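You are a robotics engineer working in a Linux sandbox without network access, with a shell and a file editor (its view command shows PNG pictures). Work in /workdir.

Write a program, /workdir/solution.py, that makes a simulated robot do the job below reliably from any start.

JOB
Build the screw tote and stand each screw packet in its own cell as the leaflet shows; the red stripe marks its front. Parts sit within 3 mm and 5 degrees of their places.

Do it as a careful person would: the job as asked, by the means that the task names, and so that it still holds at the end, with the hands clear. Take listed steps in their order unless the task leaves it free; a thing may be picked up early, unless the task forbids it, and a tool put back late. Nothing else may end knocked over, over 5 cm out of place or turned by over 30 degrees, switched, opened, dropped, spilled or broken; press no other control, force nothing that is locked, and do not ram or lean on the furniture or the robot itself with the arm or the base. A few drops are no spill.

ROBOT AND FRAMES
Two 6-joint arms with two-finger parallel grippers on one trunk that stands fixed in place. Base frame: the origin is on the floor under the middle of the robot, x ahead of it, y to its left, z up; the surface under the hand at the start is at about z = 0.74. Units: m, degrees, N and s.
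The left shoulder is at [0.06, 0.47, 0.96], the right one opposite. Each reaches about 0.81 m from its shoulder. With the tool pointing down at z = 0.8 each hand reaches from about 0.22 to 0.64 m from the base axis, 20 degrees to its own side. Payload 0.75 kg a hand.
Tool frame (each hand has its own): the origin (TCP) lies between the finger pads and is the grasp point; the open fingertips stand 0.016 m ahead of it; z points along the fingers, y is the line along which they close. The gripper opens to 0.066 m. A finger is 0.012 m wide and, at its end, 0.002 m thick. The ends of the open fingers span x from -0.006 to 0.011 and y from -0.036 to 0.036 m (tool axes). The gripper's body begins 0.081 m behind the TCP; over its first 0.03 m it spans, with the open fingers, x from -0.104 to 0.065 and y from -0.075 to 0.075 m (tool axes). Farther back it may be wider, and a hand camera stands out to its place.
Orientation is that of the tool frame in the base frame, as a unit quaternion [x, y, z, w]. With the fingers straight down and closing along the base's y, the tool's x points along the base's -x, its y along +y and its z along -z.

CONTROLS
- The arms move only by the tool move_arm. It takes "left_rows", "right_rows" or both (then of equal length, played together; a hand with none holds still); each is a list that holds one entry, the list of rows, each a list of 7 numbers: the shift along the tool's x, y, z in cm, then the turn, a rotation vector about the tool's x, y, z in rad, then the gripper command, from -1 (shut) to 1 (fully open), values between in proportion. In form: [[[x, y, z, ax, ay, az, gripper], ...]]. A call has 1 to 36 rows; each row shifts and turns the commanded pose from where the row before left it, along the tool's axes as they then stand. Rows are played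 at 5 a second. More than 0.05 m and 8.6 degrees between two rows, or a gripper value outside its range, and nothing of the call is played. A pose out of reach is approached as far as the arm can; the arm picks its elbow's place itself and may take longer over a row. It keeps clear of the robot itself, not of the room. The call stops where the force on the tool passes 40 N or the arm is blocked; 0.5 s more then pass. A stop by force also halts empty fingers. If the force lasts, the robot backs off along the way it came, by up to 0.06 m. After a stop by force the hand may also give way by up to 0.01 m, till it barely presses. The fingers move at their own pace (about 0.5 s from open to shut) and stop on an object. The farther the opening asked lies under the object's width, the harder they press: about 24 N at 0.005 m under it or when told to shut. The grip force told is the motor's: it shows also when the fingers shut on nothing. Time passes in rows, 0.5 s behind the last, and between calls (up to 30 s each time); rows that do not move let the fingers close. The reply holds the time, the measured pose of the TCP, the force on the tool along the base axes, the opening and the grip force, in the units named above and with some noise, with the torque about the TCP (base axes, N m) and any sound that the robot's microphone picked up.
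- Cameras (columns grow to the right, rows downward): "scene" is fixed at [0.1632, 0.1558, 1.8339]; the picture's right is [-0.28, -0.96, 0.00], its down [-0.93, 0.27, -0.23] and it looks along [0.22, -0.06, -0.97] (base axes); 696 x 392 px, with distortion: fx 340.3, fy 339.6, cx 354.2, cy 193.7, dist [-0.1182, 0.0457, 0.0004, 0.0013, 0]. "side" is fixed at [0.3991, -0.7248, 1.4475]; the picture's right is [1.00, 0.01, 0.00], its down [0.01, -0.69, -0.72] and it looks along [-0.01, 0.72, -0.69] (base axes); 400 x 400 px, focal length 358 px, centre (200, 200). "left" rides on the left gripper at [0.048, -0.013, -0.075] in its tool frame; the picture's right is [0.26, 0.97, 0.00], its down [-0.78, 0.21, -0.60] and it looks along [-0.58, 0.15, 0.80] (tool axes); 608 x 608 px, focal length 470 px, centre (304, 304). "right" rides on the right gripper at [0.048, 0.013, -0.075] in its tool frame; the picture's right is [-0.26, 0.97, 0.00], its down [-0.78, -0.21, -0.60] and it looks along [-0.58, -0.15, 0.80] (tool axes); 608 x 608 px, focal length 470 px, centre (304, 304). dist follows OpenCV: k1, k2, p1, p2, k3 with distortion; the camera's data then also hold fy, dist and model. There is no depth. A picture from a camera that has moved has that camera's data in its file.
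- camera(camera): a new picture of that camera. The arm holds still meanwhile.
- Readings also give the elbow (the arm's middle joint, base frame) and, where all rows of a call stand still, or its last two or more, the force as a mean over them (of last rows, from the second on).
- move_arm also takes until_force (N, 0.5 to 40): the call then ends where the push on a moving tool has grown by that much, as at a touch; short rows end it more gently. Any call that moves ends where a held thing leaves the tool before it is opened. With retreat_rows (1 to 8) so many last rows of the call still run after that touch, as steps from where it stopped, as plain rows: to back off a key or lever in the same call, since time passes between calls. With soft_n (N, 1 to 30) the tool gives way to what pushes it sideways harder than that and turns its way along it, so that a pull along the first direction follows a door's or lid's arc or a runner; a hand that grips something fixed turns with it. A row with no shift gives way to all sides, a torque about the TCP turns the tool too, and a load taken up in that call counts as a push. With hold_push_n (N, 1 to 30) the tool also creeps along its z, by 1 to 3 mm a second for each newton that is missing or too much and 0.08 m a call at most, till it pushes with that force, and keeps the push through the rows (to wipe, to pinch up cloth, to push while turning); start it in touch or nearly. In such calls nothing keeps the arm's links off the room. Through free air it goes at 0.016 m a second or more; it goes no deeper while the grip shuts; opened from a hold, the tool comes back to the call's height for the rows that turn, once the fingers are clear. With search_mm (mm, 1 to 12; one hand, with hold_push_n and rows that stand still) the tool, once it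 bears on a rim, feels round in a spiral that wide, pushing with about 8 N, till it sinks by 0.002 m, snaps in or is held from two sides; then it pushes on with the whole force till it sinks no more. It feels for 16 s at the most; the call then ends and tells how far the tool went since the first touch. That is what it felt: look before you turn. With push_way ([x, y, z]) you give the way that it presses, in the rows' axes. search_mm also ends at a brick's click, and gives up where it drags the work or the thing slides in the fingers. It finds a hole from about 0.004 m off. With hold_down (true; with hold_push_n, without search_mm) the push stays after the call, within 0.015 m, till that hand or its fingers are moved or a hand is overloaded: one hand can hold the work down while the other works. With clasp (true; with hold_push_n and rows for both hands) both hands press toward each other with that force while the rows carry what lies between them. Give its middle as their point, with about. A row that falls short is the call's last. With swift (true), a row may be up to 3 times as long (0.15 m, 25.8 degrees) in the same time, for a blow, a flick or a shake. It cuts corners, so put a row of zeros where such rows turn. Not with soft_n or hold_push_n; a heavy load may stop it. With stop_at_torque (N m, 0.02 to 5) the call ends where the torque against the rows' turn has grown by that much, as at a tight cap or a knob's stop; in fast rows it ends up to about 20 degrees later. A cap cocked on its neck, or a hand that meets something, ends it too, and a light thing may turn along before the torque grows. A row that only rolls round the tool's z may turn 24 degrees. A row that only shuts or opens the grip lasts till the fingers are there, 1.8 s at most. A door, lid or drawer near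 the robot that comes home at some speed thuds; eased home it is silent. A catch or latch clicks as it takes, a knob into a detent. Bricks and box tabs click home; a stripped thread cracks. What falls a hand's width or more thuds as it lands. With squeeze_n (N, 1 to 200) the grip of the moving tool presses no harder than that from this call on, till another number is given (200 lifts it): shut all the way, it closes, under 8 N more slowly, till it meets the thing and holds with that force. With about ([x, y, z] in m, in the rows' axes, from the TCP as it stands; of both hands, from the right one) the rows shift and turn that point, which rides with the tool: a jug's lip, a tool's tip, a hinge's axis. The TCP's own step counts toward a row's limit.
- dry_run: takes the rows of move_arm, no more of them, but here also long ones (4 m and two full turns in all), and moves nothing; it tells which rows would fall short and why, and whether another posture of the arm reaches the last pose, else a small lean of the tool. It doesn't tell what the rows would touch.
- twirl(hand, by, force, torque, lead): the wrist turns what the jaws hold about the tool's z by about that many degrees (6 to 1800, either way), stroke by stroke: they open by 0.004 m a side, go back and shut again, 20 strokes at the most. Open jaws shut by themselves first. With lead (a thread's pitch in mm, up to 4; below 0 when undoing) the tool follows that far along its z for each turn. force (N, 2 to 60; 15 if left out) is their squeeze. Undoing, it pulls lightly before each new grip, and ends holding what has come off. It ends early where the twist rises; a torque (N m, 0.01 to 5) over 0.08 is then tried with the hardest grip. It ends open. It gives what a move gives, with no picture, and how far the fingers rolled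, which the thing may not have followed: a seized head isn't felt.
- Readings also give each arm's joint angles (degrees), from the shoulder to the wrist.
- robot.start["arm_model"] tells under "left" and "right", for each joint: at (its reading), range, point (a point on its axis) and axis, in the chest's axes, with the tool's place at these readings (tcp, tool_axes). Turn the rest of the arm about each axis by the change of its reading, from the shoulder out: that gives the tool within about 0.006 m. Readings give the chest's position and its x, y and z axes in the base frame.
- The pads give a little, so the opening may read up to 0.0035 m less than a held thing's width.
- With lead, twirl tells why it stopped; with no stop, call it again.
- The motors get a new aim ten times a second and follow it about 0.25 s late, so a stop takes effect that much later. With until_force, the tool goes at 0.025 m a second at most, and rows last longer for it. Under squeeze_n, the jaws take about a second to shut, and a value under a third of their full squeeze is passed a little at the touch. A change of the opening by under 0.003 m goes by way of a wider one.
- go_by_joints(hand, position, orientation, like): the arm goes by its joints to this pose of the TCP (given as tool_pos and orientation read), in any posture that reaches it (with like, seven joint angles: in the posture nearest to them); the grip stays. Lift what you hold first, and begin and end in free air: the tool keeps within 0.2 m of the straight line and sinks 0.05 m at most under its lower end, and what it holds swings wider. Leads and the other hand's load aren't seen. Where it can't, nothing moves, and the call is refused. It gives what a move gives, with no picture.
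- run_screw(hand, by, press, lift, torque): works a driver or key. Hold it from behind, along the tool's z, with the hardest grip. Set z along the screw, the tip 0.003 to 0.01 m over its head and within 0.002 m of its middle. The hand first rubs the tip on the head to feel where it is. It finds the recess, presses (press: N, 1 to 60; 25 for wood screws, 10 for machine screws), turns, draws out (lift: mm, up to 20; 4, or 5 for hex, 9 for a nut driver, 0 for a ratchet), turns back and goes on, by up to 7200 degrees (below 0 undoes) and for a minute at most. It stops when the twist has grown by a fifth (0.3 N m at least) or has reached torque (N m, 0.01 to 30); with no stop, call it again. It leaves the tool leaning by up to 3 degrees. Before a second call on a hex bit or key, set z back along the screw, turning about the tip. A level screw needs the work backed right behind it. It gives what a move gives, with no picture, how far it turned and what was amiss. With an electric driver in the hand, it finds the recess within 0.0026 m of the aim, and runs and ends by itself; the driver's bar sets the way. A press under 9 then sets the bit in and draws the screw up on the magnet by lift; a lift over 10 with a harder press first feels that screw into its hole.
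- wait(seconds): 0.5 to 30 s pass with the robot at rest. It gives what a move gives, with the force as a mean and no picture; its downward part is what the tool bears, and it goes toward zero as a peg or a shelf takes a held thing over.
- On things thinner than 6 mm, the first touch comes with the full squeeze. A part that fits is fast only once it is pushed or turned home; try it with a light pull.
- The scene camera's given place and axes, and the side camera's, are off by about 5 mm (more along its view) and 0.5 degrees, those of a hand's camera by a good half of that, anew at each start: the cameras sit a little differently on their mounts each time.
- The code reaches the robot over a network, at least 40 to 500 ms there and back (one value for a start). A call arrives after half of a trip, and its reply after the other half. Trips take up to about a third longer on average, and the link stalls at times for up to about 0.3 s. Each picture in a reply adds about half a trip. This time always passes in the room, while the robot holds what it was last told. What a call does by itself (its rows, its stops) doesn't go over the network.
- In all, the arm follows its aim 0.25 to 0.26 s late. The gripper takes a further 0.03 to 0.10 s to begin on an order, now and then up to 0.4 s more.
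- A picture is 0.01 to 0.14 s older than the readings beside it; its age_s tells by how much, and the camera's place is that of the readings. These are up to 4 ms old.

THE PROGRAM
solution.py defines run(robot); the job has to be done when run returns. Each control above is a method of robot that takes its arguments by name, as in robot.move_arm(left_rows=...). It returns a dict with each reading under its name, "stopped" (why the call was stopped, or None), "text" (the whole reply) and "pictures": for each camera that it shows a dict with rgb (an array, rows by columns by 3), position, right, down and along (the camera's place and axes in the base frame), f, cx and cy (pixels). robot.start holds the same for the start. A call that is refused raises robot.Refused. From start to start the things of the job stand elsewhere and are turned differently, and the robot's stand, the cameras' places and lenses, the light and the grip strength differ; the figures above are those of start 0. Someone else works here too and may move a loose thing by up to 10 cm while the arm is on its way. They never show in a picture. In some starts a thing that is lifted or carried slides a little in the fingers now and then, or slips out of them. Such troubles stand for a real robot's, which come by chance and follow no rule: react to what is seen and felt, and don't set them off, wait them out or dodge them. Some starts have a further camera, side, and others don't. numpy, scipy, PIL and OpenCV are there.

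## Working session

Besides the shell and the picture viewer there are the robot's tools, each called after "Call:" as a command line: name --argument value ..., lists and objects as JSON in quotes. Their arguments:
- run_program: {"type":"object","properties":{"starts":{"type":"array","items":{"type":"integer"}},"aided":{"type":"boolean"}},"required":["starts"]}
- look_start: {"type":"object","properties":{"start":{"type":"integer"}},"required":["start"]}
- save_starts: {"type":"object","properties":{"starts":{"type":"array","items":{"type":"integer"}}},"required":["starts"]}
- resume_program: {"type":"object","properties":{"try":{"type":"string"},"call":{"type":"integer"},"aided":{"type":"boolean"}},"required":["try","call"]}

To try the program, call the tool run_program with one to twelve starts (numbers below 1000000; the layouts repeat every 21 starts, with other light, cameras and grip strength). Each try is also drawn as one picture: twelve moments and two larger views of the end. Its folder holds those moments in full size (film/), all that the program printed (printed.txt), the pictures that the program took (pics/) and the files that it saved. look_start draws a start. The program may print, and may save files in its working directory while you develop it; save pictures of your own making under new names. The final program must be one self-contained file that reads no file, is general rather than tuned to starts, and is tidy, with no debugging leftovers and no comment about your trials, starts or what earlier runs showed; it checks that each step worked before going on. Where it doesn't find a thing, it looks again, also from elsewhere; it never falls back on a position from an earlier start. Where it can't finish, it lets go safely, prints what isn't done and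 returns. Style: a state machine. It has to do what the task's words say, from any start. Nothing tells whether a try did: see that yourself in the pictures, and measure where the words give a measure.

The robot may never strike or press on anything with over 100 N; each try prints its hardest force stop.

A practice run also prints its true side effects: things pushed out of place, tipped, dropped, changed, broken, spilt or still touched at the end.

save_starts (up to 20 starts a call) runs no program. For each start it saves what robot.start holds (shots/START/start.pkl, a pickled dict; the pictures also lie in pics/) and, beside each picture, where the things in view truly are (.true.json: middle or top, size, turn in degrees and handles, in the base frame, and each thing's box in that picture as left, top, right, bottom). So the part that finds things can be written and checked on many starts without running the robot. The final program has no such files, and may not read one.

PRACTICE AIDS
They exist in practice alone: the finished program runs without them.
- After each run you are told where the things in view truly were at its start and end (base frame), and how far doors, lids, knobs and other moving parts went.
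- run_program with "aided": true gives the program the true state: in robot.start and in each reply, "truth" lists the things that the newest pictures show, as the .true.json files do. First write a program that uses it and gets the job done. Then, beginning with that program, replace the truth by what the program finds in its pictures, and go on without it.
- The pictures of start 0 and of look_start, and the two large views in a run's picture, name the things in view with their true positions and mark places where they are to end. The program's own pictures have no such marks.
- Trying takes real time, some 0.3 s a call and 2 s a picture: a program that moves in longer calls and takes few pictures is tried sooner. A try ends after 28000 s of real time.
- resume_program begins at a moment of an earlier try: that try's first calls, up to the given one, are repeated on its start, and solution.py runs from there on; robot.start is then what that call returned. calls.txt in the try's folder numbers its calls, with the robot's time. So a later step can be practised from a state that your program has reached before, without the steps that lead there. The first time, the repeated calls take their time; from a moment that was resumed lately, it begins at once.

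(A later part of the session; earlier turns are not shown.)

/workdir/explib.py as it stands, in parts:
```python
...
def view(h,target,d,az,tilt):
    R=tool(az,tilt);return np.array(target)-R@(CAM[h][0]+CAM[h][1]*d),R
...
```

View /workdir/v/m.png

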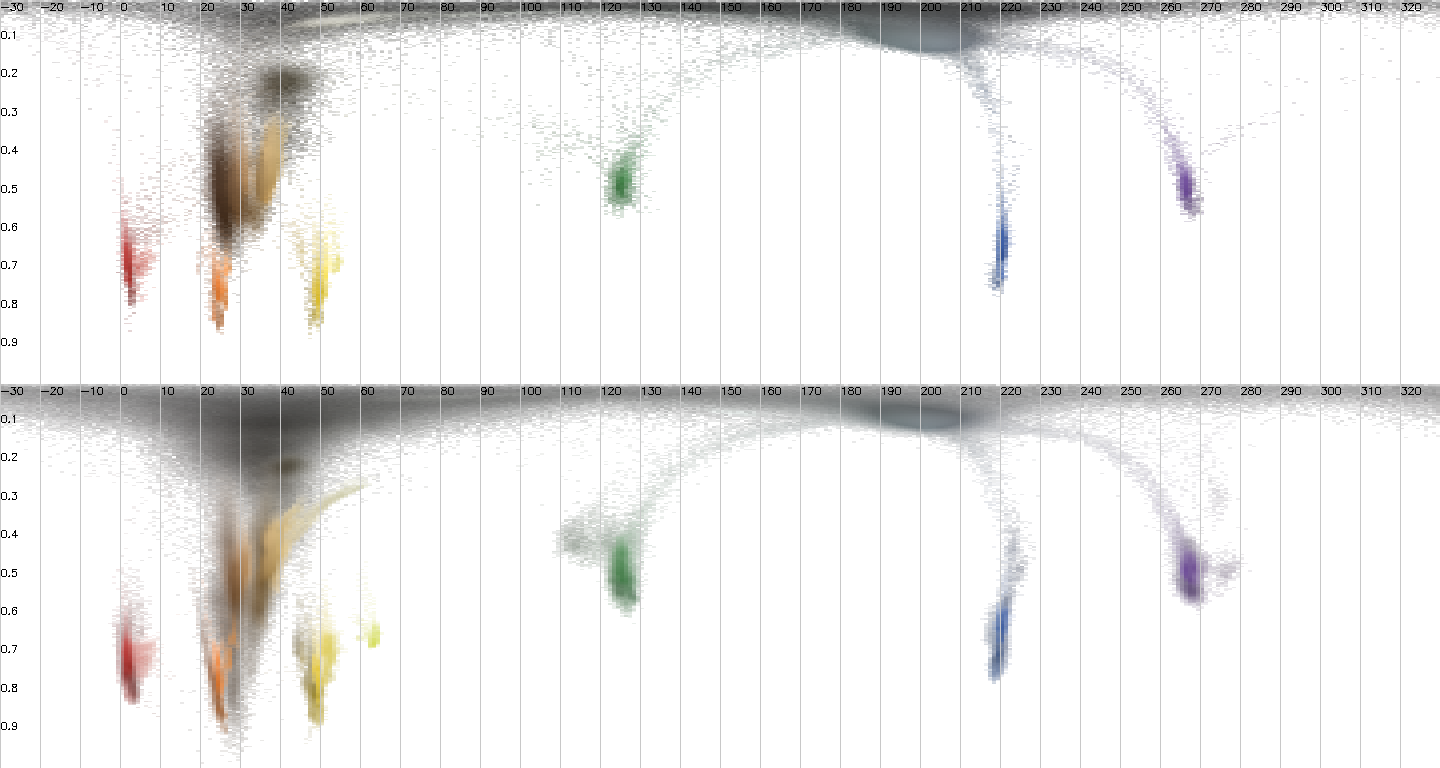

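```bash
mkdir -p /workdir/src && cd /workdir && cat > src/a_base.py <<'E'
"""Builds the screw tote and stands each screw packet in the cell that the leaflet gives it.

One Kalman filter holds the poses of all things together with the errors of both arms and all
cameras, and is fed by fitting the known edges of the parts to the pictures. Grasps, views and
paths are planned against that model. A state machine (class Job) runs the work.
"""
import functools
import itertools
import math

import cv2
import numpy as np
from scipy.spatial.transform import Rotation

MM, DEG = 1e-3, math.pi / 180
TABLE_Z = 0.74
X, Y, Z = np.eye(3)
IDENTITY = np.eye(4)
RANDOM = np.random.default_rng(0)
norm = np.linalg.norm


class Trouble(Exception):
    """A step did not work."""


# ---------------------------------------------------------------------------------------------
# Poses: 4 x 4 matrices, or arrays of them
# ---------------------------------------------------------------------------------------------

def unit(v):
    return v / (norm(v, axis=-1, keepdims=True) + 1e-12)


def dot(a, b):
    return np.einsum('...i,...i->...', a, b)


def shift(v):
    v = np.asarray(v, float)
    pose = np.broadcast_to(IDENTITY, v.shape[:-1] + (4, 4)).copy()
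    pose[..., :3, 3] = v
    return pose


def turn(rotation_vector):
    v = np.array(rotation_vector, float)
    pose = shift(0 * v)
    pose[..., :3, :3] = Rotation.from_rotvec(v.reshape(-1, 3)).as_matrix().reshape(v.shape + (3,))
    return pose


def about(axis, angle):
    """The turn about the x (0), y (1) or z (2) axis."""
    pose = np.broadcast_to(IDENTITY, np.shape(angle) + (4, 4)).copy()
    i, j = (axis + 1) % 3, (axis + 2) % 3
    pose[..., i, i] = pose[..., j, j] = np.cos(angle)
    pose[..., j, i] = np.sin(angle)
    pose[..., i, j] = -pose[..., j, i]
    return pose


def motion(six):
    """The pose made of a shift and a rotation vector."""
    pose = turn(six[..., 3:])
    pose[..., :3, 3] = six[..., :3]
    return pose


def inverse(pose):
    return np.linalg.inv(pose)


def offset(start, end):
    """The shift and rotation vector, in the axes of start, that lead to end."""
    step = inverse(start) @ end
    return np.concatenate([step[..., :3, 3], Rotation.from_matrix(step[..., :3, :3]).as_rotvec()], -1)


def rotate(pose, vectors):
    return vectors @ np.swapaxes(pose[..., :3, :3], -1, -2)


def carry(pose, points):
    return rotate(pose, points) + (pose[..., None, :3, 3] if np.ndim(points) > 1 else pose[..., :3, 3])


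def adjoint(pose):
    """Maps a small motion in the axes of pose to the same motion in the outer axes."""
    out = np.zeros((6, 6))
    x, y, z = pose[:3, 3]
    out[:3, :3] = out[3:, 3:] = pose[:3, :3]
    out[:3, 3:] = np.array([[0, -z, y], [z, 0, -x], [-y, x, 0]]) @ pose[:3, :3]
    return out


def raised(pose, height):
    return shift(np.multiply.outer(height, Z)) @ pose


def heading(pose):
    return math.atan2(pose[1, 0], pose[0, 0])


def spread(millimetres, degrees):
    """Six standard deviations of a pose."""
    return np.r_[np.broadcast_to(millimetres, 3) * MM, np.broadcast_to(degrees, 3) * DEG]


def grid(*axes):
    return np.array(list(itertools.product(*axes)), float)
E
cat > src/b_parts.py <<'E'
# ---------------------------------------------------------------------------------------------
# The kit: shapes (given in mm) and their places on the tote's floor
# ---------------------------------------------------------------------------------------------

# Lowest hue, highest hue and least saturation of each material.
TINTS = {'red': (-14, 13, .45), 'orange': (15, 33, .6), 'yellow': (41, 68, .5), 'green': (95, 160, .28),
         'blue': (205, 238, .33), 'purple': (248, 300, .28), 'pine': (31, 62, .25), 'brown': (15, 34, .27),
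         'wood': (15, 55, .27)}
COLOURS = tuple(TINTS)[:6]
HALF_TURN = about(2, math.pi)


def rectangle(half_x, half_y, x=0, y=0):
    return [(x - half_x, y - half_y), (x + half_x, y - half_y), (x + half_x, y + half_y), (x - half_x, y + half_y)]


def circle(radius, x=0, y=0):
    return [(x + radius * math.cos(a), y + radius * math.sin(a)) for a in np.arange(10) * 36 * DEG]


def mirrored(right_half):
    return list(right_half) + [(-x, y) for x, y in reversed(right_half)]


class Shape:
    """Edges to fit, tinted points to recognise, boxes to keep clear of and spots to pinch."""

    def __init__(self, kind, tint, symmetries=(), step=5):
        self.kind, self.tint, self.step = kind, tint, step
        self.turns = [IDENTITY, *symmetries]
        self.edges = np.zeros((0, 4, 3))    # point, tangent and the normals of the two faces
        self.radius = np.zeros(0)           # of the outline of a round peg
        self.segment = np.zeros(0, int)
        self.boxes = np.zeros((0, 2, 3))    # middle and half size
        self.paint = np.zeros((0, 3))
        self.paint_tint = np.zeros(0, int)
        self.pinches = []

    def edge(self, a, b, normal_a, normal_b, radius=0):
        a, b = np.array(a, float), np.array(b, float)
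        length = norm(b - a)
        count = max(round(length / self.step), min(3, round(length / 2.5)), 1)
        rows = [[(a + (b - a) * (i + .7) / (count + .4)) * MM, unit(b - a), normal_a, normal_b] for i in range(count)]
        self.edges = np.concatenate([self.edges, rows])
        self.radius = np.r_[self.radius, [radius * MM] * count]
        self.segment = np.r_[self.segment, [self.segment.max(initial=-1) + 1] * count]

    def prism(self, outline, low, high, axes=(X, Y, Z), caps=(-1, 1), sides=True):
        """The edges of an outline (anticlockwise; a hole's clockwise) drawn out along the third axis."""
        corners, up = np.array(outline, float) @ np.array(axes[:2]), axes[2]
        for a, b, c in zip(corners, np.roll(corners, -1, 0), np.roll(corners, -2, 0)):
            out, next_out = np.cross(unit(b - a), up), np.cross(unit(c - b), up)
            for cap in caps:
                level = up * (high if cap > 0 else low)
                self.edge(a + level, b + level, cap * up, out)
            if sides and np.cross(out, next_out) @ up > .9:
                self.edge(b + up * low, b + up * high, out, next_out)
        return self

    def hole(self, outline, low, high, caps=(1,), axes=(X, Y, Z)):
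        return self.prism(outline[::-1], low, high, axes, caps, sides=False)

    def tinted(self, points, tint):
        self.paint = np.concatenate([self.paint, points * MM])
        self.paint_tint = np.r_[self.paint_tint, [list(TINTS).index(tint)] * len(points)]
        return self

    def box(self, half_x, half_y, low, high, y=0, painted=True):
        middle, half = np.array([0, y, (low + high) / 2]), np.array([half_x, half_y, (high - low) / 2])
        self.boxes = np.concatenate([self.boxes, [[middle * MM, half * MM]]])
        counts = np.round(np.sqrt(half / 1.8)).astype(int)
        points = middle + half * grid(*[(2 * np.arange(n) + 1) / n - 1 for n in counts])
        return self.tinted(points, self.tint) if painted else self

    def block(self, half_x, half_y, low, high, caps=(-1, 1)):
        return self.prism(rectangle(half_x, half_y), low, high, caps=caps).box(half_x, half_y, low, high)

    def pinch(self, points, closing, width, cost=0.0):
        self.pinches += [(np.array(p) * MM, closing, width * MM, cost) for p in points]
        return self

    def add(self, other, at):
        edges = other.edges.copy()
        edges[:, 0] += at
        self.edges = np.concatenate([self.edges, edges])
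        self.radius = np.r_[self.radius, other.radius]
        self.segment = np.r_[self.segment, other.segment + self.segment.max(initial=-1) + 1]
        self.boxes = np.concatenate([self.boxes, other.boxes + [at, 0 * at]])
        return self.tinted((other.paint[other.paint[:, 2] > other.middle[2]] + at) / MM, other.tint)

    @functools.cached_property
    def corners(self):
        return (self.boxes[:, :1] + self.boxes[:, 1:] * grid(*[(-1, 1)] * 3)).reshape(-1, 3)

    @functools.cached_property
    def middle(self):
        return (self.corners.min(0) + self.corners.max(0)) / 2

    @functools.cached_property
    def size(self):
        return norm(self.corners - self.middle, axis=1).max()

    @functools.cached_property
    def symmetries(self):
        return shift(self.middle) @ np.array(self.turns) @ shift(-self.middle)

    def resting(self, attitude, spot, level=TABLE_Z):
        """The pose with this attitude whose middle is over the spot and whose foot is on the level."""
        height = level - rotate(attitude, self.corners - self.middle)[..., 2].min(-1)
        return shift(spot * [1, 1, 0] + np.multiply.outer(height, Z)) @ attitude @ shift(-self.middle)


POST_X, POST_Y, SLOT_X, CELL_X, CELL_Y = 107, 62, 33, 65.7, 29
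TENON, POST_TOP, PEG_TOP, SLOT_DEPTH, RACK_FOOT, RACK_PITCH = 13, 45, 64, 9, 8, 40
UPRIGHT = (X, Z, -Y)
ANY_WAY_UP = [about(axis, math.pi) for axis in range(3)]


def floor_shape():
    shape = Shape('floor', 'pine', step=7).prism(rectangle(125, 80), -14, 0, caps=(1,)).box(125, 80, -18, 0)
    for x, y in grid((-POST_X, POST_X), (-POST_Y, POST_Y)):
        shape.hole(rectangle(7.3, 7.3, x, y), 0, 0)
    for x in (-SLOT_X, SLOT_X):
        shape.hole(rectangle(3.3, 58.5, x), 0, 0)
    for a, b in itertools.pairwise([(-40, -80, 0), (-40, -69, 0), (40, -69, 0), (40, -80, 0)]):
        shape.edge(a, b, Z, Z)
    return shape.tinted(grid(range(-35, 36, 10), (-77, -75, -73), [0]), 'red')


def post_shape():
    """The grooves face +x and +y."""
    gap, root = 3.3, 6
    body = [(-11, -11), (11, -11), (11, -gap), (root, -gap), (root, gap), (11, gap),
            (11, 11), (gap, 11), (gap, root), (-gap, root), (-gap, 11), (-11, 11)]
    shape = Shape('post', 'brown', step=4).prism(body, 0, POST_TOP).box(11, 11, 0, POST_TOP)
    shape.block(7, 7, -TENON, 0, caps=(-1,)).box(2.8, 2.8, POST_TOP, PEG_TOP)
    for radius in (-4, 4):
        shape.edge((0, 0, POST_TOP), (0, 0, PEG_TOP - 2), 0 * Z, 0 * Z, radius)
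    for closing in (X, Y):
        shape.pinch([(0, 0, 30)], closing, 22).pinch([(0, 0, 38), (0, 0, 8)], closing, 22, .6)
    for angle in np.arange(0, 180, 22.5) * DEG:
        shape.pinch([(0, 0, POST_TOP + 8)], rotate(about(2, angle), X), 8, 3)
    return shape


def board_shape(kind, tint, half, height, top=(), symmetries=ANY_WAY_UP):
    outline = mirrored([(half - 3, 0), (half, 3), (half, height - 3), (half - 3, height), *top])
    shape = Shape(kind, tint, symmetries).prism(outline, -3, 3, UPRIGHT, sides=False).box(half, 3, 0, height)
    for x in np.arange(13 if top else 0, half - 8, 15):
        shape.pinch({(side * x, 0, z) for side in (-1, 1) for z in (13, height - 13)}, Y, 6, (x / 45) ** 2)
    return shape


def handle_shape():
    outline = mirrored([(29.7, 0), (29.7, 22), (36.3, 22), (36.3, 0), (100, 0), (103, 3), (103, 44), (93, 44),
                        (63, 106), (49, 116)])
    shape = Shape('handle', 'brown', [HALF_TURN]).prism(outline, -3, 3, UPRIGHT, sides=False)
    for y, (z, normal) in itertools.product((-3, 3), ((73, Z), (98, -Z))):
        shape.edge((-28, y, z), (28, y, z), Y * y / 3, normal)
    shape.box(103, 3, 0, 44).box(85, 3, 44, 73).box(70, 3, 73, 98, painted=False).box(58, 3, 98, 116)
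    shape.pinch([(0, 0, 104)], Y, 6).pinch([(-30, 0, 104), (30, 0, 104)], Y, 6, .6)
    return shape.pinch([(side * x, 0, z) for side in (-1, 1) for x, z in ((56, 88), (70, 58), (88, 25))], Y, 6, 2)


def rail_shape():
    shape = Shape('rail', 'brown', ANY_WAY_UP).block(74, 11, 0, 16)
    for x in (-POST_Y, POST_Y):
        shape.hole(circle(4.5, x), 0, 16, caps=(-1, 1))
    for x in (0, -20, 20, -45, 45):
        shape.pinch([(x, 0, 8)], Y, 22, (x / 35) ** 2).pinch([(x, 0, 8)], Z, 16, (x / 35) ** 2)
    return shape


def packet_shape(colour):
    """The label faces -y."""
    shape = Shape('packet', colour).block(26, 21, 0, 66)
    shape.pinch([(0, y, 59) for y in (-9, 9)], X, 52, .5).pinch([(0, y, 54) for y in (-9, 9)], X, 52, .3)
    for z in (14, 33, 52):
        shape.pinch([(0, 0, z)], X, 52).pinch([(0, 0, z)], Y, 42)
    return shape


def holder_shape():
    shape = Shape('holder', 'pine', [HALF_TURN], step=7).block(104, 20, 0, 18)
    for x in (-69, -23, 23, 69):
        shape.hole(rectangle(8, 8, x), 18, 18)
    return shape.pinch([(0, 0, 10)], Y, 40).pinch([(-40, 0, 10), (40, 0, 10)], Y, 40, 1)


FLOOR, POST, HANDLE, RAIL, HOLDER = floor_shape(), post_shape(), handle_shape(), rail_shape(), holder_shape()
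LONG_WALL, SHORT_WALL = board_shape('long wall', 'pine', 100.5, 44), board_shape('short wall', 'pine', 55.5, 44)
DIVIDER = board_shape('divider', 'brown', 58, 53, [(3.3, 53), (3.3, 30)], [HALF_TURN])
PACKETS = {colour: packet_shape(colour) for colour in COLOURS}
RACK = Shape('rack', 'wood').box(50, 136, 0, 23)
RACK_SLOTS = [(shape, np.array([0, (i - 3) * RACK_PITCH, RACK_FOOT]) * MM) for i, shape in
              enumerate([LONG_WALL, LONG_WALL, SHORT_WALL, SHORT_WALL, DIVIDER, DIVIDER, HANDLE])]
FULL_RACK = functools.reduce(lambda rack, slot: rack.add(*slot), RACK_SLOTS, Shape('rack', 'wood').add(RACK, 0 * Z))
E
cat > src/c_belief.py <<'E'
# ---------------------------------------------------------------------------------------------
# What is believed about the room and the robot: an extended Kalman filter over a tree of frames
# ---------------------------------------------------------------------------------------------

class Belief:
    def __init__(self):
        self.mean = np.zeros(0)
        self.cov = np.zeros((0, 0))

    def add(self, sigmas):
        start = len(self.mean)
        self.mean = np.r_[self.mean, np.zeros(6)]
        self.cov = np.pad(self.cov, (0, 6))
        self.cov[start:, start:] = np.diag(sigmas ** 2)
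        return slice(start, start + 6)

    def fade(self, slot, keep, sigmas):
        """Keeps that share of what is known of a variable."""
        self.mean[slot] *= keep
        self.cov[slot] *= keep
        self.cov[:, slot] *= keep
        self.cov[slot, slot] += np.diag(sigmas ** 2) * (1 - keep ** 2)

    def measure(self, jacobian, residual, sigmas):
        cross = self.cov @ jacobian.T
        gain = cross @ np.linalg.inv(jacobian @ cross + np.diag(np.square(sigmas)))
        self.mean += gain @ residual
        self.cov -= gain @ cross.T
        self.cov = (self.cov + self.cov.T) / 2


class Frame:
    """An uncertain pose within its parent frame, or within the room where it has none."""

    def __init__(self, belief, parent, anchor, sigmas):
        self.belief, self.parent, self.anchor = belief, parent, anchor
        self.slot = belief.add(sigmas)

    @property
    def local(self):
        return self.anchor @ motion(self.belief.mean[self.slot])

    @property
    def pose(self):
        return self.parent.pose @ self.local if self.parent else self.local

    def inherited(self):
        return self.parent.jacobian() if self.parent else np.zeros((6, len(self.belief.mean)))

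    def jacobian(self):
        """How the frame moves in the room with each variable of the belief."""
        out = self.inherited()
        out[:, self.slot] += adjoint(self.pose)
        return out

    def relative_jacobian(self, other):
        return adjoint(inverse(self.pose)) @ (self.jacobian() - (other.jacobian() if other else 0))

    def doubt(self, other=None):
        """The standard deviations of the pose against another frame."""
        jacobian = self.relative_jacobian(other)
        return np.sqrt(np.abs(np.diag(jacobian @ self.belief.cov @ jacobian.T)))

    def reset(self, parent, local, sigmas):
        self.parent, self.anchor = parent, local
        self.belief.fade(self.slot, 0, sigmas)

    def attach(self, parent):
        """From now on the frame moves with this parent."""
        pose, change, belief = self.pose, self.relative_jacobian(parent), self.belief
        belief.cov[self.slot] = change @ belief.cov
        belief.cov[:, self.slot] = belief.cov @ change.T
        belief.mean[self.slot] = 0
        self.parent, self.anchor = parent, inverse(parent.pose) @ pose if parent else pose

    def loosen(self, sigmas, pivot=None):
        """Allows for a move of unknown direction, in the frame's own axes or those of a pivot."""
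        root = np.diag(sigmas) if pivot is None else adjoint(inverse(self.pose) @ pivot) * sigmas
        self.belief.cov[self.slot, self.slot] += root @ root.T

    def relabel(self, step):
        """Moves the frame by a known step in its own axes."""
        self.attach(self.parent)
        change, cov = adjoint(inverse(step)), self.belief.cov
        cov[self.slot] = change @ cov[self.slot]
        cov[:, self.slot] = cov[:, self.slot] @ change.T
        self.anchor = self.anchor @ step

    def pin(self, other, pose, sigmas, pivot=None):
        """Takes in that the frame is at this pose, which is tied to the other frame."""
        change = np.eye(6) if pivot is None else adjoint(inverse(pivot) @ self.pose)
        self.belief.measure(change @ self.relative_jacobian(other), change @ offset(self.pose, pose), sigmas)


class Thing(Frame):
    def __init__(self, belief, shape):
        super().__init__(belief, None, IDENTITY, spread(1, 1))
        self.shape = shape
        self.name = f'{shape.tint} packet' if shape.kind == 'packet' else shape.kind
        self.found = False      # its place is known at least roughly
        self.checked = False    # a hand's camera has seen it there
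        self.seat = None        # its place on the tote, once it sits there
        self.facing = np.zeros({'post': 4, 'packet': 2}.get(shape.kind, 1))     # votes for each way round

    @property
    def middle(self):
        return carry(self.pose, self.shape.middle)

    @property
    def facing_known(self):
        return len(self.facing) == 1 or self.facing[0] - self.facing[1:].max() >= 1


class Solids:
    """The boxes of some shapes at some poses."""

    def __init__(self, placed):
        placed = list(placed)
        poses = np.concatenate([pose @ shift(shape.boxes[:, 0]) for shape, pose in placed] + [np.zeros((0, 4, 4))])
        self.half = np.concatenate([shape.boxes[:, 1] for shape, _ in placed] + [np.zeros((0, 3))])
        self.middle, self.inward = poses[:, :3, 3], inverse(poses)
        self.extent = dot(np.abs(poses[:, :3, :3]), self.half[:, None])

    @classmethod
    def of(cls, things):
        return cls((thing.shape, thing.pose) for thing in things)

    def near(self, points, margin):
        return ((self.middle - self.extent < points.max(0) + margin) &
                (self.middle + self.extent > points.min(0) - margin)).all(1)

    def distance(self, points, limit=.08):
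        """From each point to the nearest box, up to a limit; below zero inside one."""
        near = self.near(points, limit)
        beyond = np.abs(carry(self.inward[near], points)) - self.half[near, None]
        outside = np.maximum(beyond, 0)
        return (np.sqrt(dot(outside, outside)) + np.minimum(beyond.max(-1), 0)).min(0, initial=limit)

    def hide(self, eye, points):
        """Which of the points lie behind a box as seen from the eye."""
        near = self.near(np.vstack([points, eye]), 0)
        start, half = carry(self.inward[near], eye)[:, None], self.half[near, None] - .3 * MM
        way = carry(self.inward[near], points) - start + 1e-12
        first, second = (-half - start) / way, (half - start) / way
        enter, leave = np.minimum(first, second).max(-1), np.maximum(first, second).min(-1)
        return (np.maximum(enter, 0) < np.minimum(leave, 1)).any(0)
E
cat > src/d_vision.py <<'E'
# ---------------------------------------------------------------------------------------------
# Pictures
# ---------------------------------------------------------------------------------------------

DIRECTIONS = 8


def sample(image, pixels, how=cv2.INTER_LINEAR):
    flat = pixels.reshape(len(pixels), -1, 2).astype(np.float32)
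    values = cv2.remap(image, flat, None, how, borderMode=cv2.BORDER_REPLICATE)
    return values.reshape(pixels.shape[:-1] + image.shape[2:])


def some(count, most):
    return np.unique(np.linspace(0, count - 1, min(count, most)).astype(int))


def anneal(guesses, rate, shake, blurs, count):
    """Random search: rates the guesses ever more sharply and breeds new ones from the best."""
    for blur in blurs[:-1]:
        best = guesses[np.argsort(-rate(guesses, blur))[:count // 25]]
        guesses = np.concatenate([best, shake(np.repeat(best, 24, 0), blur)])
    scores = rate(guesses, blurs[-1])
    return guesses[scores.argmax()], scores.max()


class View:
    """One picture with its camera, its tints and its edges."""

    def __init__(self, picture, frame):
        self.frame = frame
        self.focal = np.array([picture['f'], picture.get('fy', picture['f'])])
        self.centre = np.array([picture['cx'], picture['cy']]) - .5
        self.distortion = picture.get('dist')
        self.raw = cv2.GaussianBlur(np.asarray(picture['rgb'], np.float32), (0, 0), .7)
        self.limit = np.array(self.raw.shape[1::-1]) - 1
        self.covered = np.pad(np.zeros(self.limit[::-1] - 5, np.uint8), 3, constant_values=1)

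    def cover(self, points, margin, mask=None):
        """Marks the outline of these points as hidden."""
        local = carry(inverse(self.frame.pose), points)
        if local[:, 2].max() > .01:
            local[:, 2] = np.maximum(local[:, 2], .004)
            hull = cv2.convexHull(self.project(local).round().astype(np.int32))
            mask = self.covered if mask is None else mask
            cv2.fillConvexPoly(mask, hull, 1)
            cv2.polylines(mask, [hull], True, 1, max(1, 2 * margin))

    def cover_balls(self, centres, radii):
        local = carry(inverse(self.frame.pose), centres)
        for point, radius in zip(local, radii):
            if point[2] > .4 * norm(point):
                size = self.focal[0] * radius * norm(point) / point[2] ** 2
                cv2.circle(self.covered, self.project(point).round().astype(int), int(size) + 2, 1, -1)

    def balance(self, table_points):
        """Scales the colours so that the table, which shows at these points, gets its usual grey."""
        pixels = self.pixels(table_points)
        pixels = pixels[self.shows(pixels)]
        colours = sample(self.raw, pixels) if len(pixels) > 30 else self.raw[::8, ::8].reshape(-1, 3)
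        grey = colours[np.ptp(colours, axis=1) <= .3 * colours.max(1)]
        table = np.median(grey, 0) if len(grey) > 10 else np.array([120, 128, 131])
        self.image = (self.raw * [.47, .5, .515] / np.maximum(table, 10)).astype(np.float32)
        hue, self.saturation, self.value = cv2.split(cv2.cvtColor(self.image, cv2.COLOR_RGB2HSV))
        self.hue = (hue + 30) % 360 - 30
        self.tints = np.array([(self.hue > low) & (self.hue < high) & (self.saturation > least) & (self.value > .07)
                               for low, high, least in TINTS.values()])

    def tint(self, name):
        return self.tints[list(TINTS).index(name)]

    @functools.cached_property
    def edge_distance(self):
        """For each direction, how far each pixel is from an edge that runs that way."""
        image = np.sqrt(self.image)
        along_x, along_y = cv2.Sobel(image, -1, 1, 0), cv2.Sobel(image, -1, 0, 1)
        strongest = (along_x ** 2 + along_y ** 2).argmax(2)[..., None]
        along_x, along_y = (np.take_along_axis(g, strongest, 2)[..., 0] * 1000 for g in (along_x, along_y))
        least = max(45, 3.2 * np.median(np.hypot(along_x, along_y)[::4, ::4]))
        edges = cv2.Canny(along_x.astype(np.int16), along_y.astype(np.int16), least, 1.8 * least, L2gradient=True) > 0
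        direction = np.arctan2(along_y[edges], along_x[edges]) * DIRECTIONS / math.pi
        fields = []
        for i in range(DIRECTIONS):
            blank = np.ones(edges.shape, np.uint8)
            blank[edges] = np.abs((direction - i + DIRECTIONS / 2) % DIRECTIONS - DIRECTIONS / 2) > .9
            fields.append(cv2.distanceTransform(blank, cv2.DIST_L2, 3))
        return np.minimum(fields, 1000)

    def project(self, local):
        flat = local[..., :2] / np.maximum(local[..., 2:], 1e-3)
        if self.distortion is not None:
            k1, k2, p1, p2, k3 = self.distortion
            flat = np.clip(flat, -2, 2)
            square = dot(flat, flat)[..., None]
            skew = 2 * (flat @ [p2, p1])[..., None]
            flat = flat * (1 + square * (k1 + square * (k2 + square * k3)) + skew) + square * [p2, p1]
        return flat * self.focal + self.centre

    def pixels(self, points):
        return self.project(carry(inverse(self.frame.pose), points))

    def ground(self, pixels, height):
        """Where the rays through these pixels meet a level."""
        matrix = np.array([[self.focal[0], 0, self.centre[0]], [0, self.focal[1], self.centre[1]], [0, 0, 1]])
        distortion = None if self.distortion is None else np.array(self.distortion, float)
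        flat = cv2.undistortPoints(np.array(pixels, float).reshape(-1, 1, 2), matrix, distortion)[:, 0]
        pose = self.frame.pose
        rays = rotate(pose, np.c_[flat, np.ones(len(flat))])
        return pose[:3, 3] + rays * ((height - pose[2, 3]) / np.minimum(rays[:, 2], -1e-3))[:, None]

    def index(self, pixels):
        whole = np.clip(pixels + .5, 0, self.limit).astype(np.intp)
        return whole[..., 1], whole[..., 0]

    def shows(self, pixels):
        return self.covered[self.index(pixels)] == 0

    def nearness(self, pixels, normals, blur):
        """One on an edge that runs across the normal, falling to zero away from it."""
        direction = np.round(np.arctan2(normals[..., 1], normals[..., 0]) * DIRECTIONS / math.pi).astype(int)
        return 1 / (1 + (self.edge_distance[(direction % DIRECTIONS, *self.index(pixels))] / blur) ** 2)

    def outline(self, shape, poses, chosen=slice(None)):
        """A shape's edge points in the camera's axes, their normals in the picture, whether they
        face the camera, and on which side the shape lies (zero where it is on both)."""
        local = inverse(self.frame.pose) @ poses
        edges, radius = shape.edges[chosen], shape.radius[chosen]
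        points, tangents = carry(local, edges[:, 0]), rotate(local, edges[:, 1])
        sight = unit(inverse(local)[..., None, :3, 3] - edges[:, 0])
        across = unit(np.cross(tangents, points))
        first, second = dot(sight, edges[:, 2]), dot(sight, edges[:, 3])
        most, least = np.maximum(first, second), np.minimum(first, second)
        distinct = least * 6 * MM * self.focal[0] > np.minimum(2.5 * points[..., 2], 1.2)
        faces = (most > .05) & ((least < 0) | distinct) | (radius != 0)
        faces &= (np.abs(dot(sight, edges[:, 1])) < .96) & (points[..., 2] > .02)
        side = np.sign(dot(across, rotate(local, edges[:, 2] + edges[:, 3]))) * (least < 0) + np.sign(radius)
        return points + radius[:, None] * across, unit(across[..., :2]), faces, side

    def visible(self, shape, pose, solids):
        """The numbers of the edge points that nothing hides."""
        points, _, faces, _ = self.outline(shape, pose)
        chosen = np.flatnonzero(faces & self.shows(self.project(points)))
        camera = self.frame.pose
        return chosen[~solids.hide(camera[:3, 3], carry(camera, points[chosen]))]

    def painted(self, thing, others):
        """The share of a thing that should show, and the share of that which has its tint."""
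        points = carry(thing.pose, thing.shape.paint)
        pixels = self.pixels(points)
        shown = self.shows(pixels) & ~others.hide(self.frame.pose[:3, 3], points)
        right = self.tints[(thing.shape.paint_tint, *self.index(pixels))]
        return shown.mean(), right[shown].sum() / max(shown.sum(), 1)

    def trace(self, pixels, normals, reach):
        """How far along each normal the nearest clear edge lies, and whether there is one."""
        steps = np.arange(-reach - 1, reach + 1.1, .5)
        line = pixels[:, None] + steps[:, None] * normals[:, None]
        sideways = (normals[:, ::-1] * [1, -1])[:, None]
        profile = sum(sample(self.image, line + k * sideways, cv2.INTER_CUBIC) for k in (-1.2, 0, 1.2)) / 3
        slope = norm(profile[:, 2:] - profile[:, :-2], axis=2)
        before, here, after = slope[:, :-2], slope[:, 1:-1], slope[:, 2:]
        contrast = here / (norm(profile[:, 2:-2], axis=2) + .25)
        peak = (here >= before) & (here >= after) & (contrast > .017)
        merit = peak * np.sqrt(np.minimum(contrast, .12)) * np.exp(-(steps[2:-2] / reach) ** 2)
        best = np.arange(len(pixels)), merit.argmax(1)
        bend = np.minimum(before[best] - 2 * here[best] + after[best], -1e-9)
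        return steps[2:-2][best[1]] + np.clip(.25 * (before[best] - after[best]) / bend, -.25, .25), peak[best]

    def search(self, shape, guesses, taken, tumble=False, count=750):
        """The best pose of a shape near any of the guesses, and its score. Taken pixels tell nothing."""
        edges, dabs = some(len(shape.edges), 170), some(len(shape.paint), 70)
        pixel = np.median(norm(guesses[:, :3, 3] - self.frame.pose[:3, 3], axis=1)) / self.focal[0]
        unknown = (self.covered | taken) > 0

        def rate(poses, blur):
            points, normals, faces, side = self.outline(shape, poses, edges)
            pixels = self.project(points)
            weight = faces * (.5 + .5 * np.abs(side))
            near = np.where(unknown[self.index(pixels)], .3, self.nearness(pixels, normals, blur))
            at = self.index(self.pixels(carry(poses, shape.paint[dabs])))
            filled = np.where(unknown[at], .35, self.tints[(shape.paint_tint[dabs], *at)])
            return dot(near, weight) / (weight.sum(1) + 1e-9) * filled.mean(1)

        def shake(poses, blur):
            steps = RANDOM.normal(size=(len(poses), 6)) * blur * pixel * (1 if tumble else np.array([1, 1, 0, 0, 0, 1]))
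            arm = rotate(poses, shape.corners - shape.middle)
            steps[:, 3:] /= np.sqrt((dot(arm, arm)[..., None] - arm ** 2).max(1))
            middle = carry(poses, shape.middle)
            return shift(middle) @ motion(steps) @ shift(-middle) @ poses

        first = max(2.5, .14 * shape.size / pixel)
        return anneal(guesses, rate, shake, np.geomspace(first, 1.2, 9 if tumble else 5), count)


class Fit:
    """Fits the edges of some things to one picture, within what the belief allows."""

    def __init__(self, view, things, scenery):
        self.view, self.things, self.belief = view, things, view.frame.belief
        self.scenery = [thing for thing in scenery if thing not in things]
        self.start = self.belief.mean.copy()
        jacobian = np.vstack([thing.relative_jacobian(view.frame) for thing in things])
        values, vectors = np.linalg.eigh(jacobian @ self.belief.cov @ jacobian.T)
        sigmas = np.sqrt(np.maximum(values, 1e-12))
        self.root = (vectors * sigmas).reshape(len(things), 6, -1)
        self.gain = self.belief.cov @ jacobian.T @ vectors / sigmas
        self.state = np.zeros(len(values))      # in standard deviations
        self.cov = np.eye(len(values))
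        self.shares = {thing: (0, 0.0) for thing in things}
        self.count, self.quality = 0, 0.0
        try:
            if self.select() and self.capture():
                self.refine()
        finally:
            self.belief.mean = self.start.copy()

    def move_to(self, state):
        self.state = state
        self.belief.mean = self.start + self.gain @ state

    def select(self):
        solids = Solids.of(self.scenery + self.things)
        self.chosen = [self.view.visible(thing.shape, thing.pose, solids) for thing in self.things]
        self.count = sum(map(len, self.chosen))
        return self.count >= 10

    def flow(self, thing, root, points):
        """The pixels of points in the camera's axes, and how they move with the state."""
        local = inverse(self.view.frame.pose) @ thing.pose
        axes = local[:3, :3].T[:, None]
        moves = np.concatenate([axes + 0 * points, np.cross(axes, points - local[:3, 3])])
        pixels = self.view.project(points)
        return pixels, np.moveaxis(self.view.project(points + 1e-5 * moves) - pixels, 0, -1) / 1e-5 @ root

    def edges(self):
        rows = []
        for number, (thing, root, chosen) in enumerate(zip(self.things, self.root, self.chosen)):
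            points, normals, _, side = self.view.outline(thing.shape, thing.pose, chosen)
            segment = thing.shape.segment[chosen]
            rows.append((*self.flow(thing, root, points), normals, side, np.bincount(segment)[segment],
                         points[:, 2], np.full(len(chosen), number)))
        return map(np.concatenate, zip(*rows))

    def dabs(self):
        rows, camera, solids = [], self.view.frame.pose, Solids.of(self.scenery)
        for thing, root in zip(self.things, self.root):
            points = carry(thing.pose, thing.shape.paint)
            shown = self.view.shows(self.view.pixels(points)) & ~solids.hide(camera[:3, 3], points)
            rows.append((*self.flow(thing, root, carry(inverse(camera), points[shown])), thing.shape.paint_tint[shown]))
        return map(np.concatenate, zip(*rows))

    def capture(self):
        """Searches for the rough fit, where the doubt spans more than a few pixels."""
        pixels, flow, normals = (a[some(len(a), 130)] for a in itertools.islice(self.edges(), 3))
        _, spans, ways = np.linalg.svd(np.einsum('ni,nik->nk', normals, flow) / math.sqrt(len(flow)), False)
        if spans[0] < 1.3:
            return True
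        spans, ways = spans[:8], ways[:8]
        spots, spot_flow, tints = (a[some(len(a), 60)] for a in self.dabs())
        flow, spot_flow = flow @ ways.T, spot_flow @ ways.T

        def rate(states, blur):
            near = self.view.nearness(pixels + np.tensordot(states, flow, (1, 2)), normals, blur).mean(1)
            filled = self.view.tints[(tints, *self.view.index(spots + np.tensordot(states, spot_flow, (1, 2))))]
            return near + .5 * filled.sum(1) / (len(tints) + 3) - .004 * dot(states, states)

        def shake(states, blur):
            return states + RANDOM.normal(size=states.shape) * np.minimum(.5 * blur / (spans + 1e-9), .5)

        first = max(2.0, min(spans[0] / 3, 12))
        guesses = RANDOM.normal(size=(3000 if spans[0] > 5 else 750, len(spans))) * np.minimum(spans / first, 1.2)
        guesses[0] = 0
        best, _ = anneal(guesses, rate, shake, np.geomspace(first, 1.5, 3 + int(2.5 * math.log(first))), 750)
        self.move_to(best @ ways)
        return self.select()

    def refine(self):
        for reach in (5, 3.5, 2.5, 2):
            pixels, flow, normals, side, peers, depth, owner = self.edges()
            distance, found = self.view.trace(pixels, normals, reach)
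            swell = .25 * side[:, None] * (owner[:, None] == np.arange(len(self.things)))
            slopes = np.c_[np.einsum('ni,nik->nk', normals, flow), swell]
            state = np.r_[self.state, np.zeros(len(self.things))]
            wanted = distance + slopes @ state
            trust = found / (.4 ** 2 + peers * (.2 ** 2 + (.06 * MM * self.view.focal[0] / depth) ** 2))
            for scale in (reach / 2, reach / 3, reach / 4):
                weight = trust / (1 + ((wanted - slopes @ state) / scale) ** 2)
                cov = np.linalg.inv(np.eye(len(state)) + slopes.T * weight @ slopes)
                state = cov @ (slopes.T @ (weight * wanted))
            self.move_to(state[:len(self.state)])
        self.cov = cov[:len(self.state), :len(self.state)]
        good = found & (np.abs(wanted - slopes @ state) < np.maximum(.8, .25 * MM * self.view.focal[0] / depth))
        self.quality = good.mean()
        self.shares = {thing: ((owner == i).sum(), good[owner == i].sum() / max((owner == i).sum(), 1))
                       for i, thing in enumerate(self.things)}

    @property
    def merit(self):
        return self.quality - .003 * self.state @ self.state

    def accept(self):
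        self.belief.mean = self.start + self.gain @ self.state
        self.belief.cov -= self.gain @ (np.eye(len(self.cov)) - self.cov) @ self.gain.T
        self.belief.cov = (self.belief.cov + self.belief.cov.T) / 2
E
```

```text
(no output)
```

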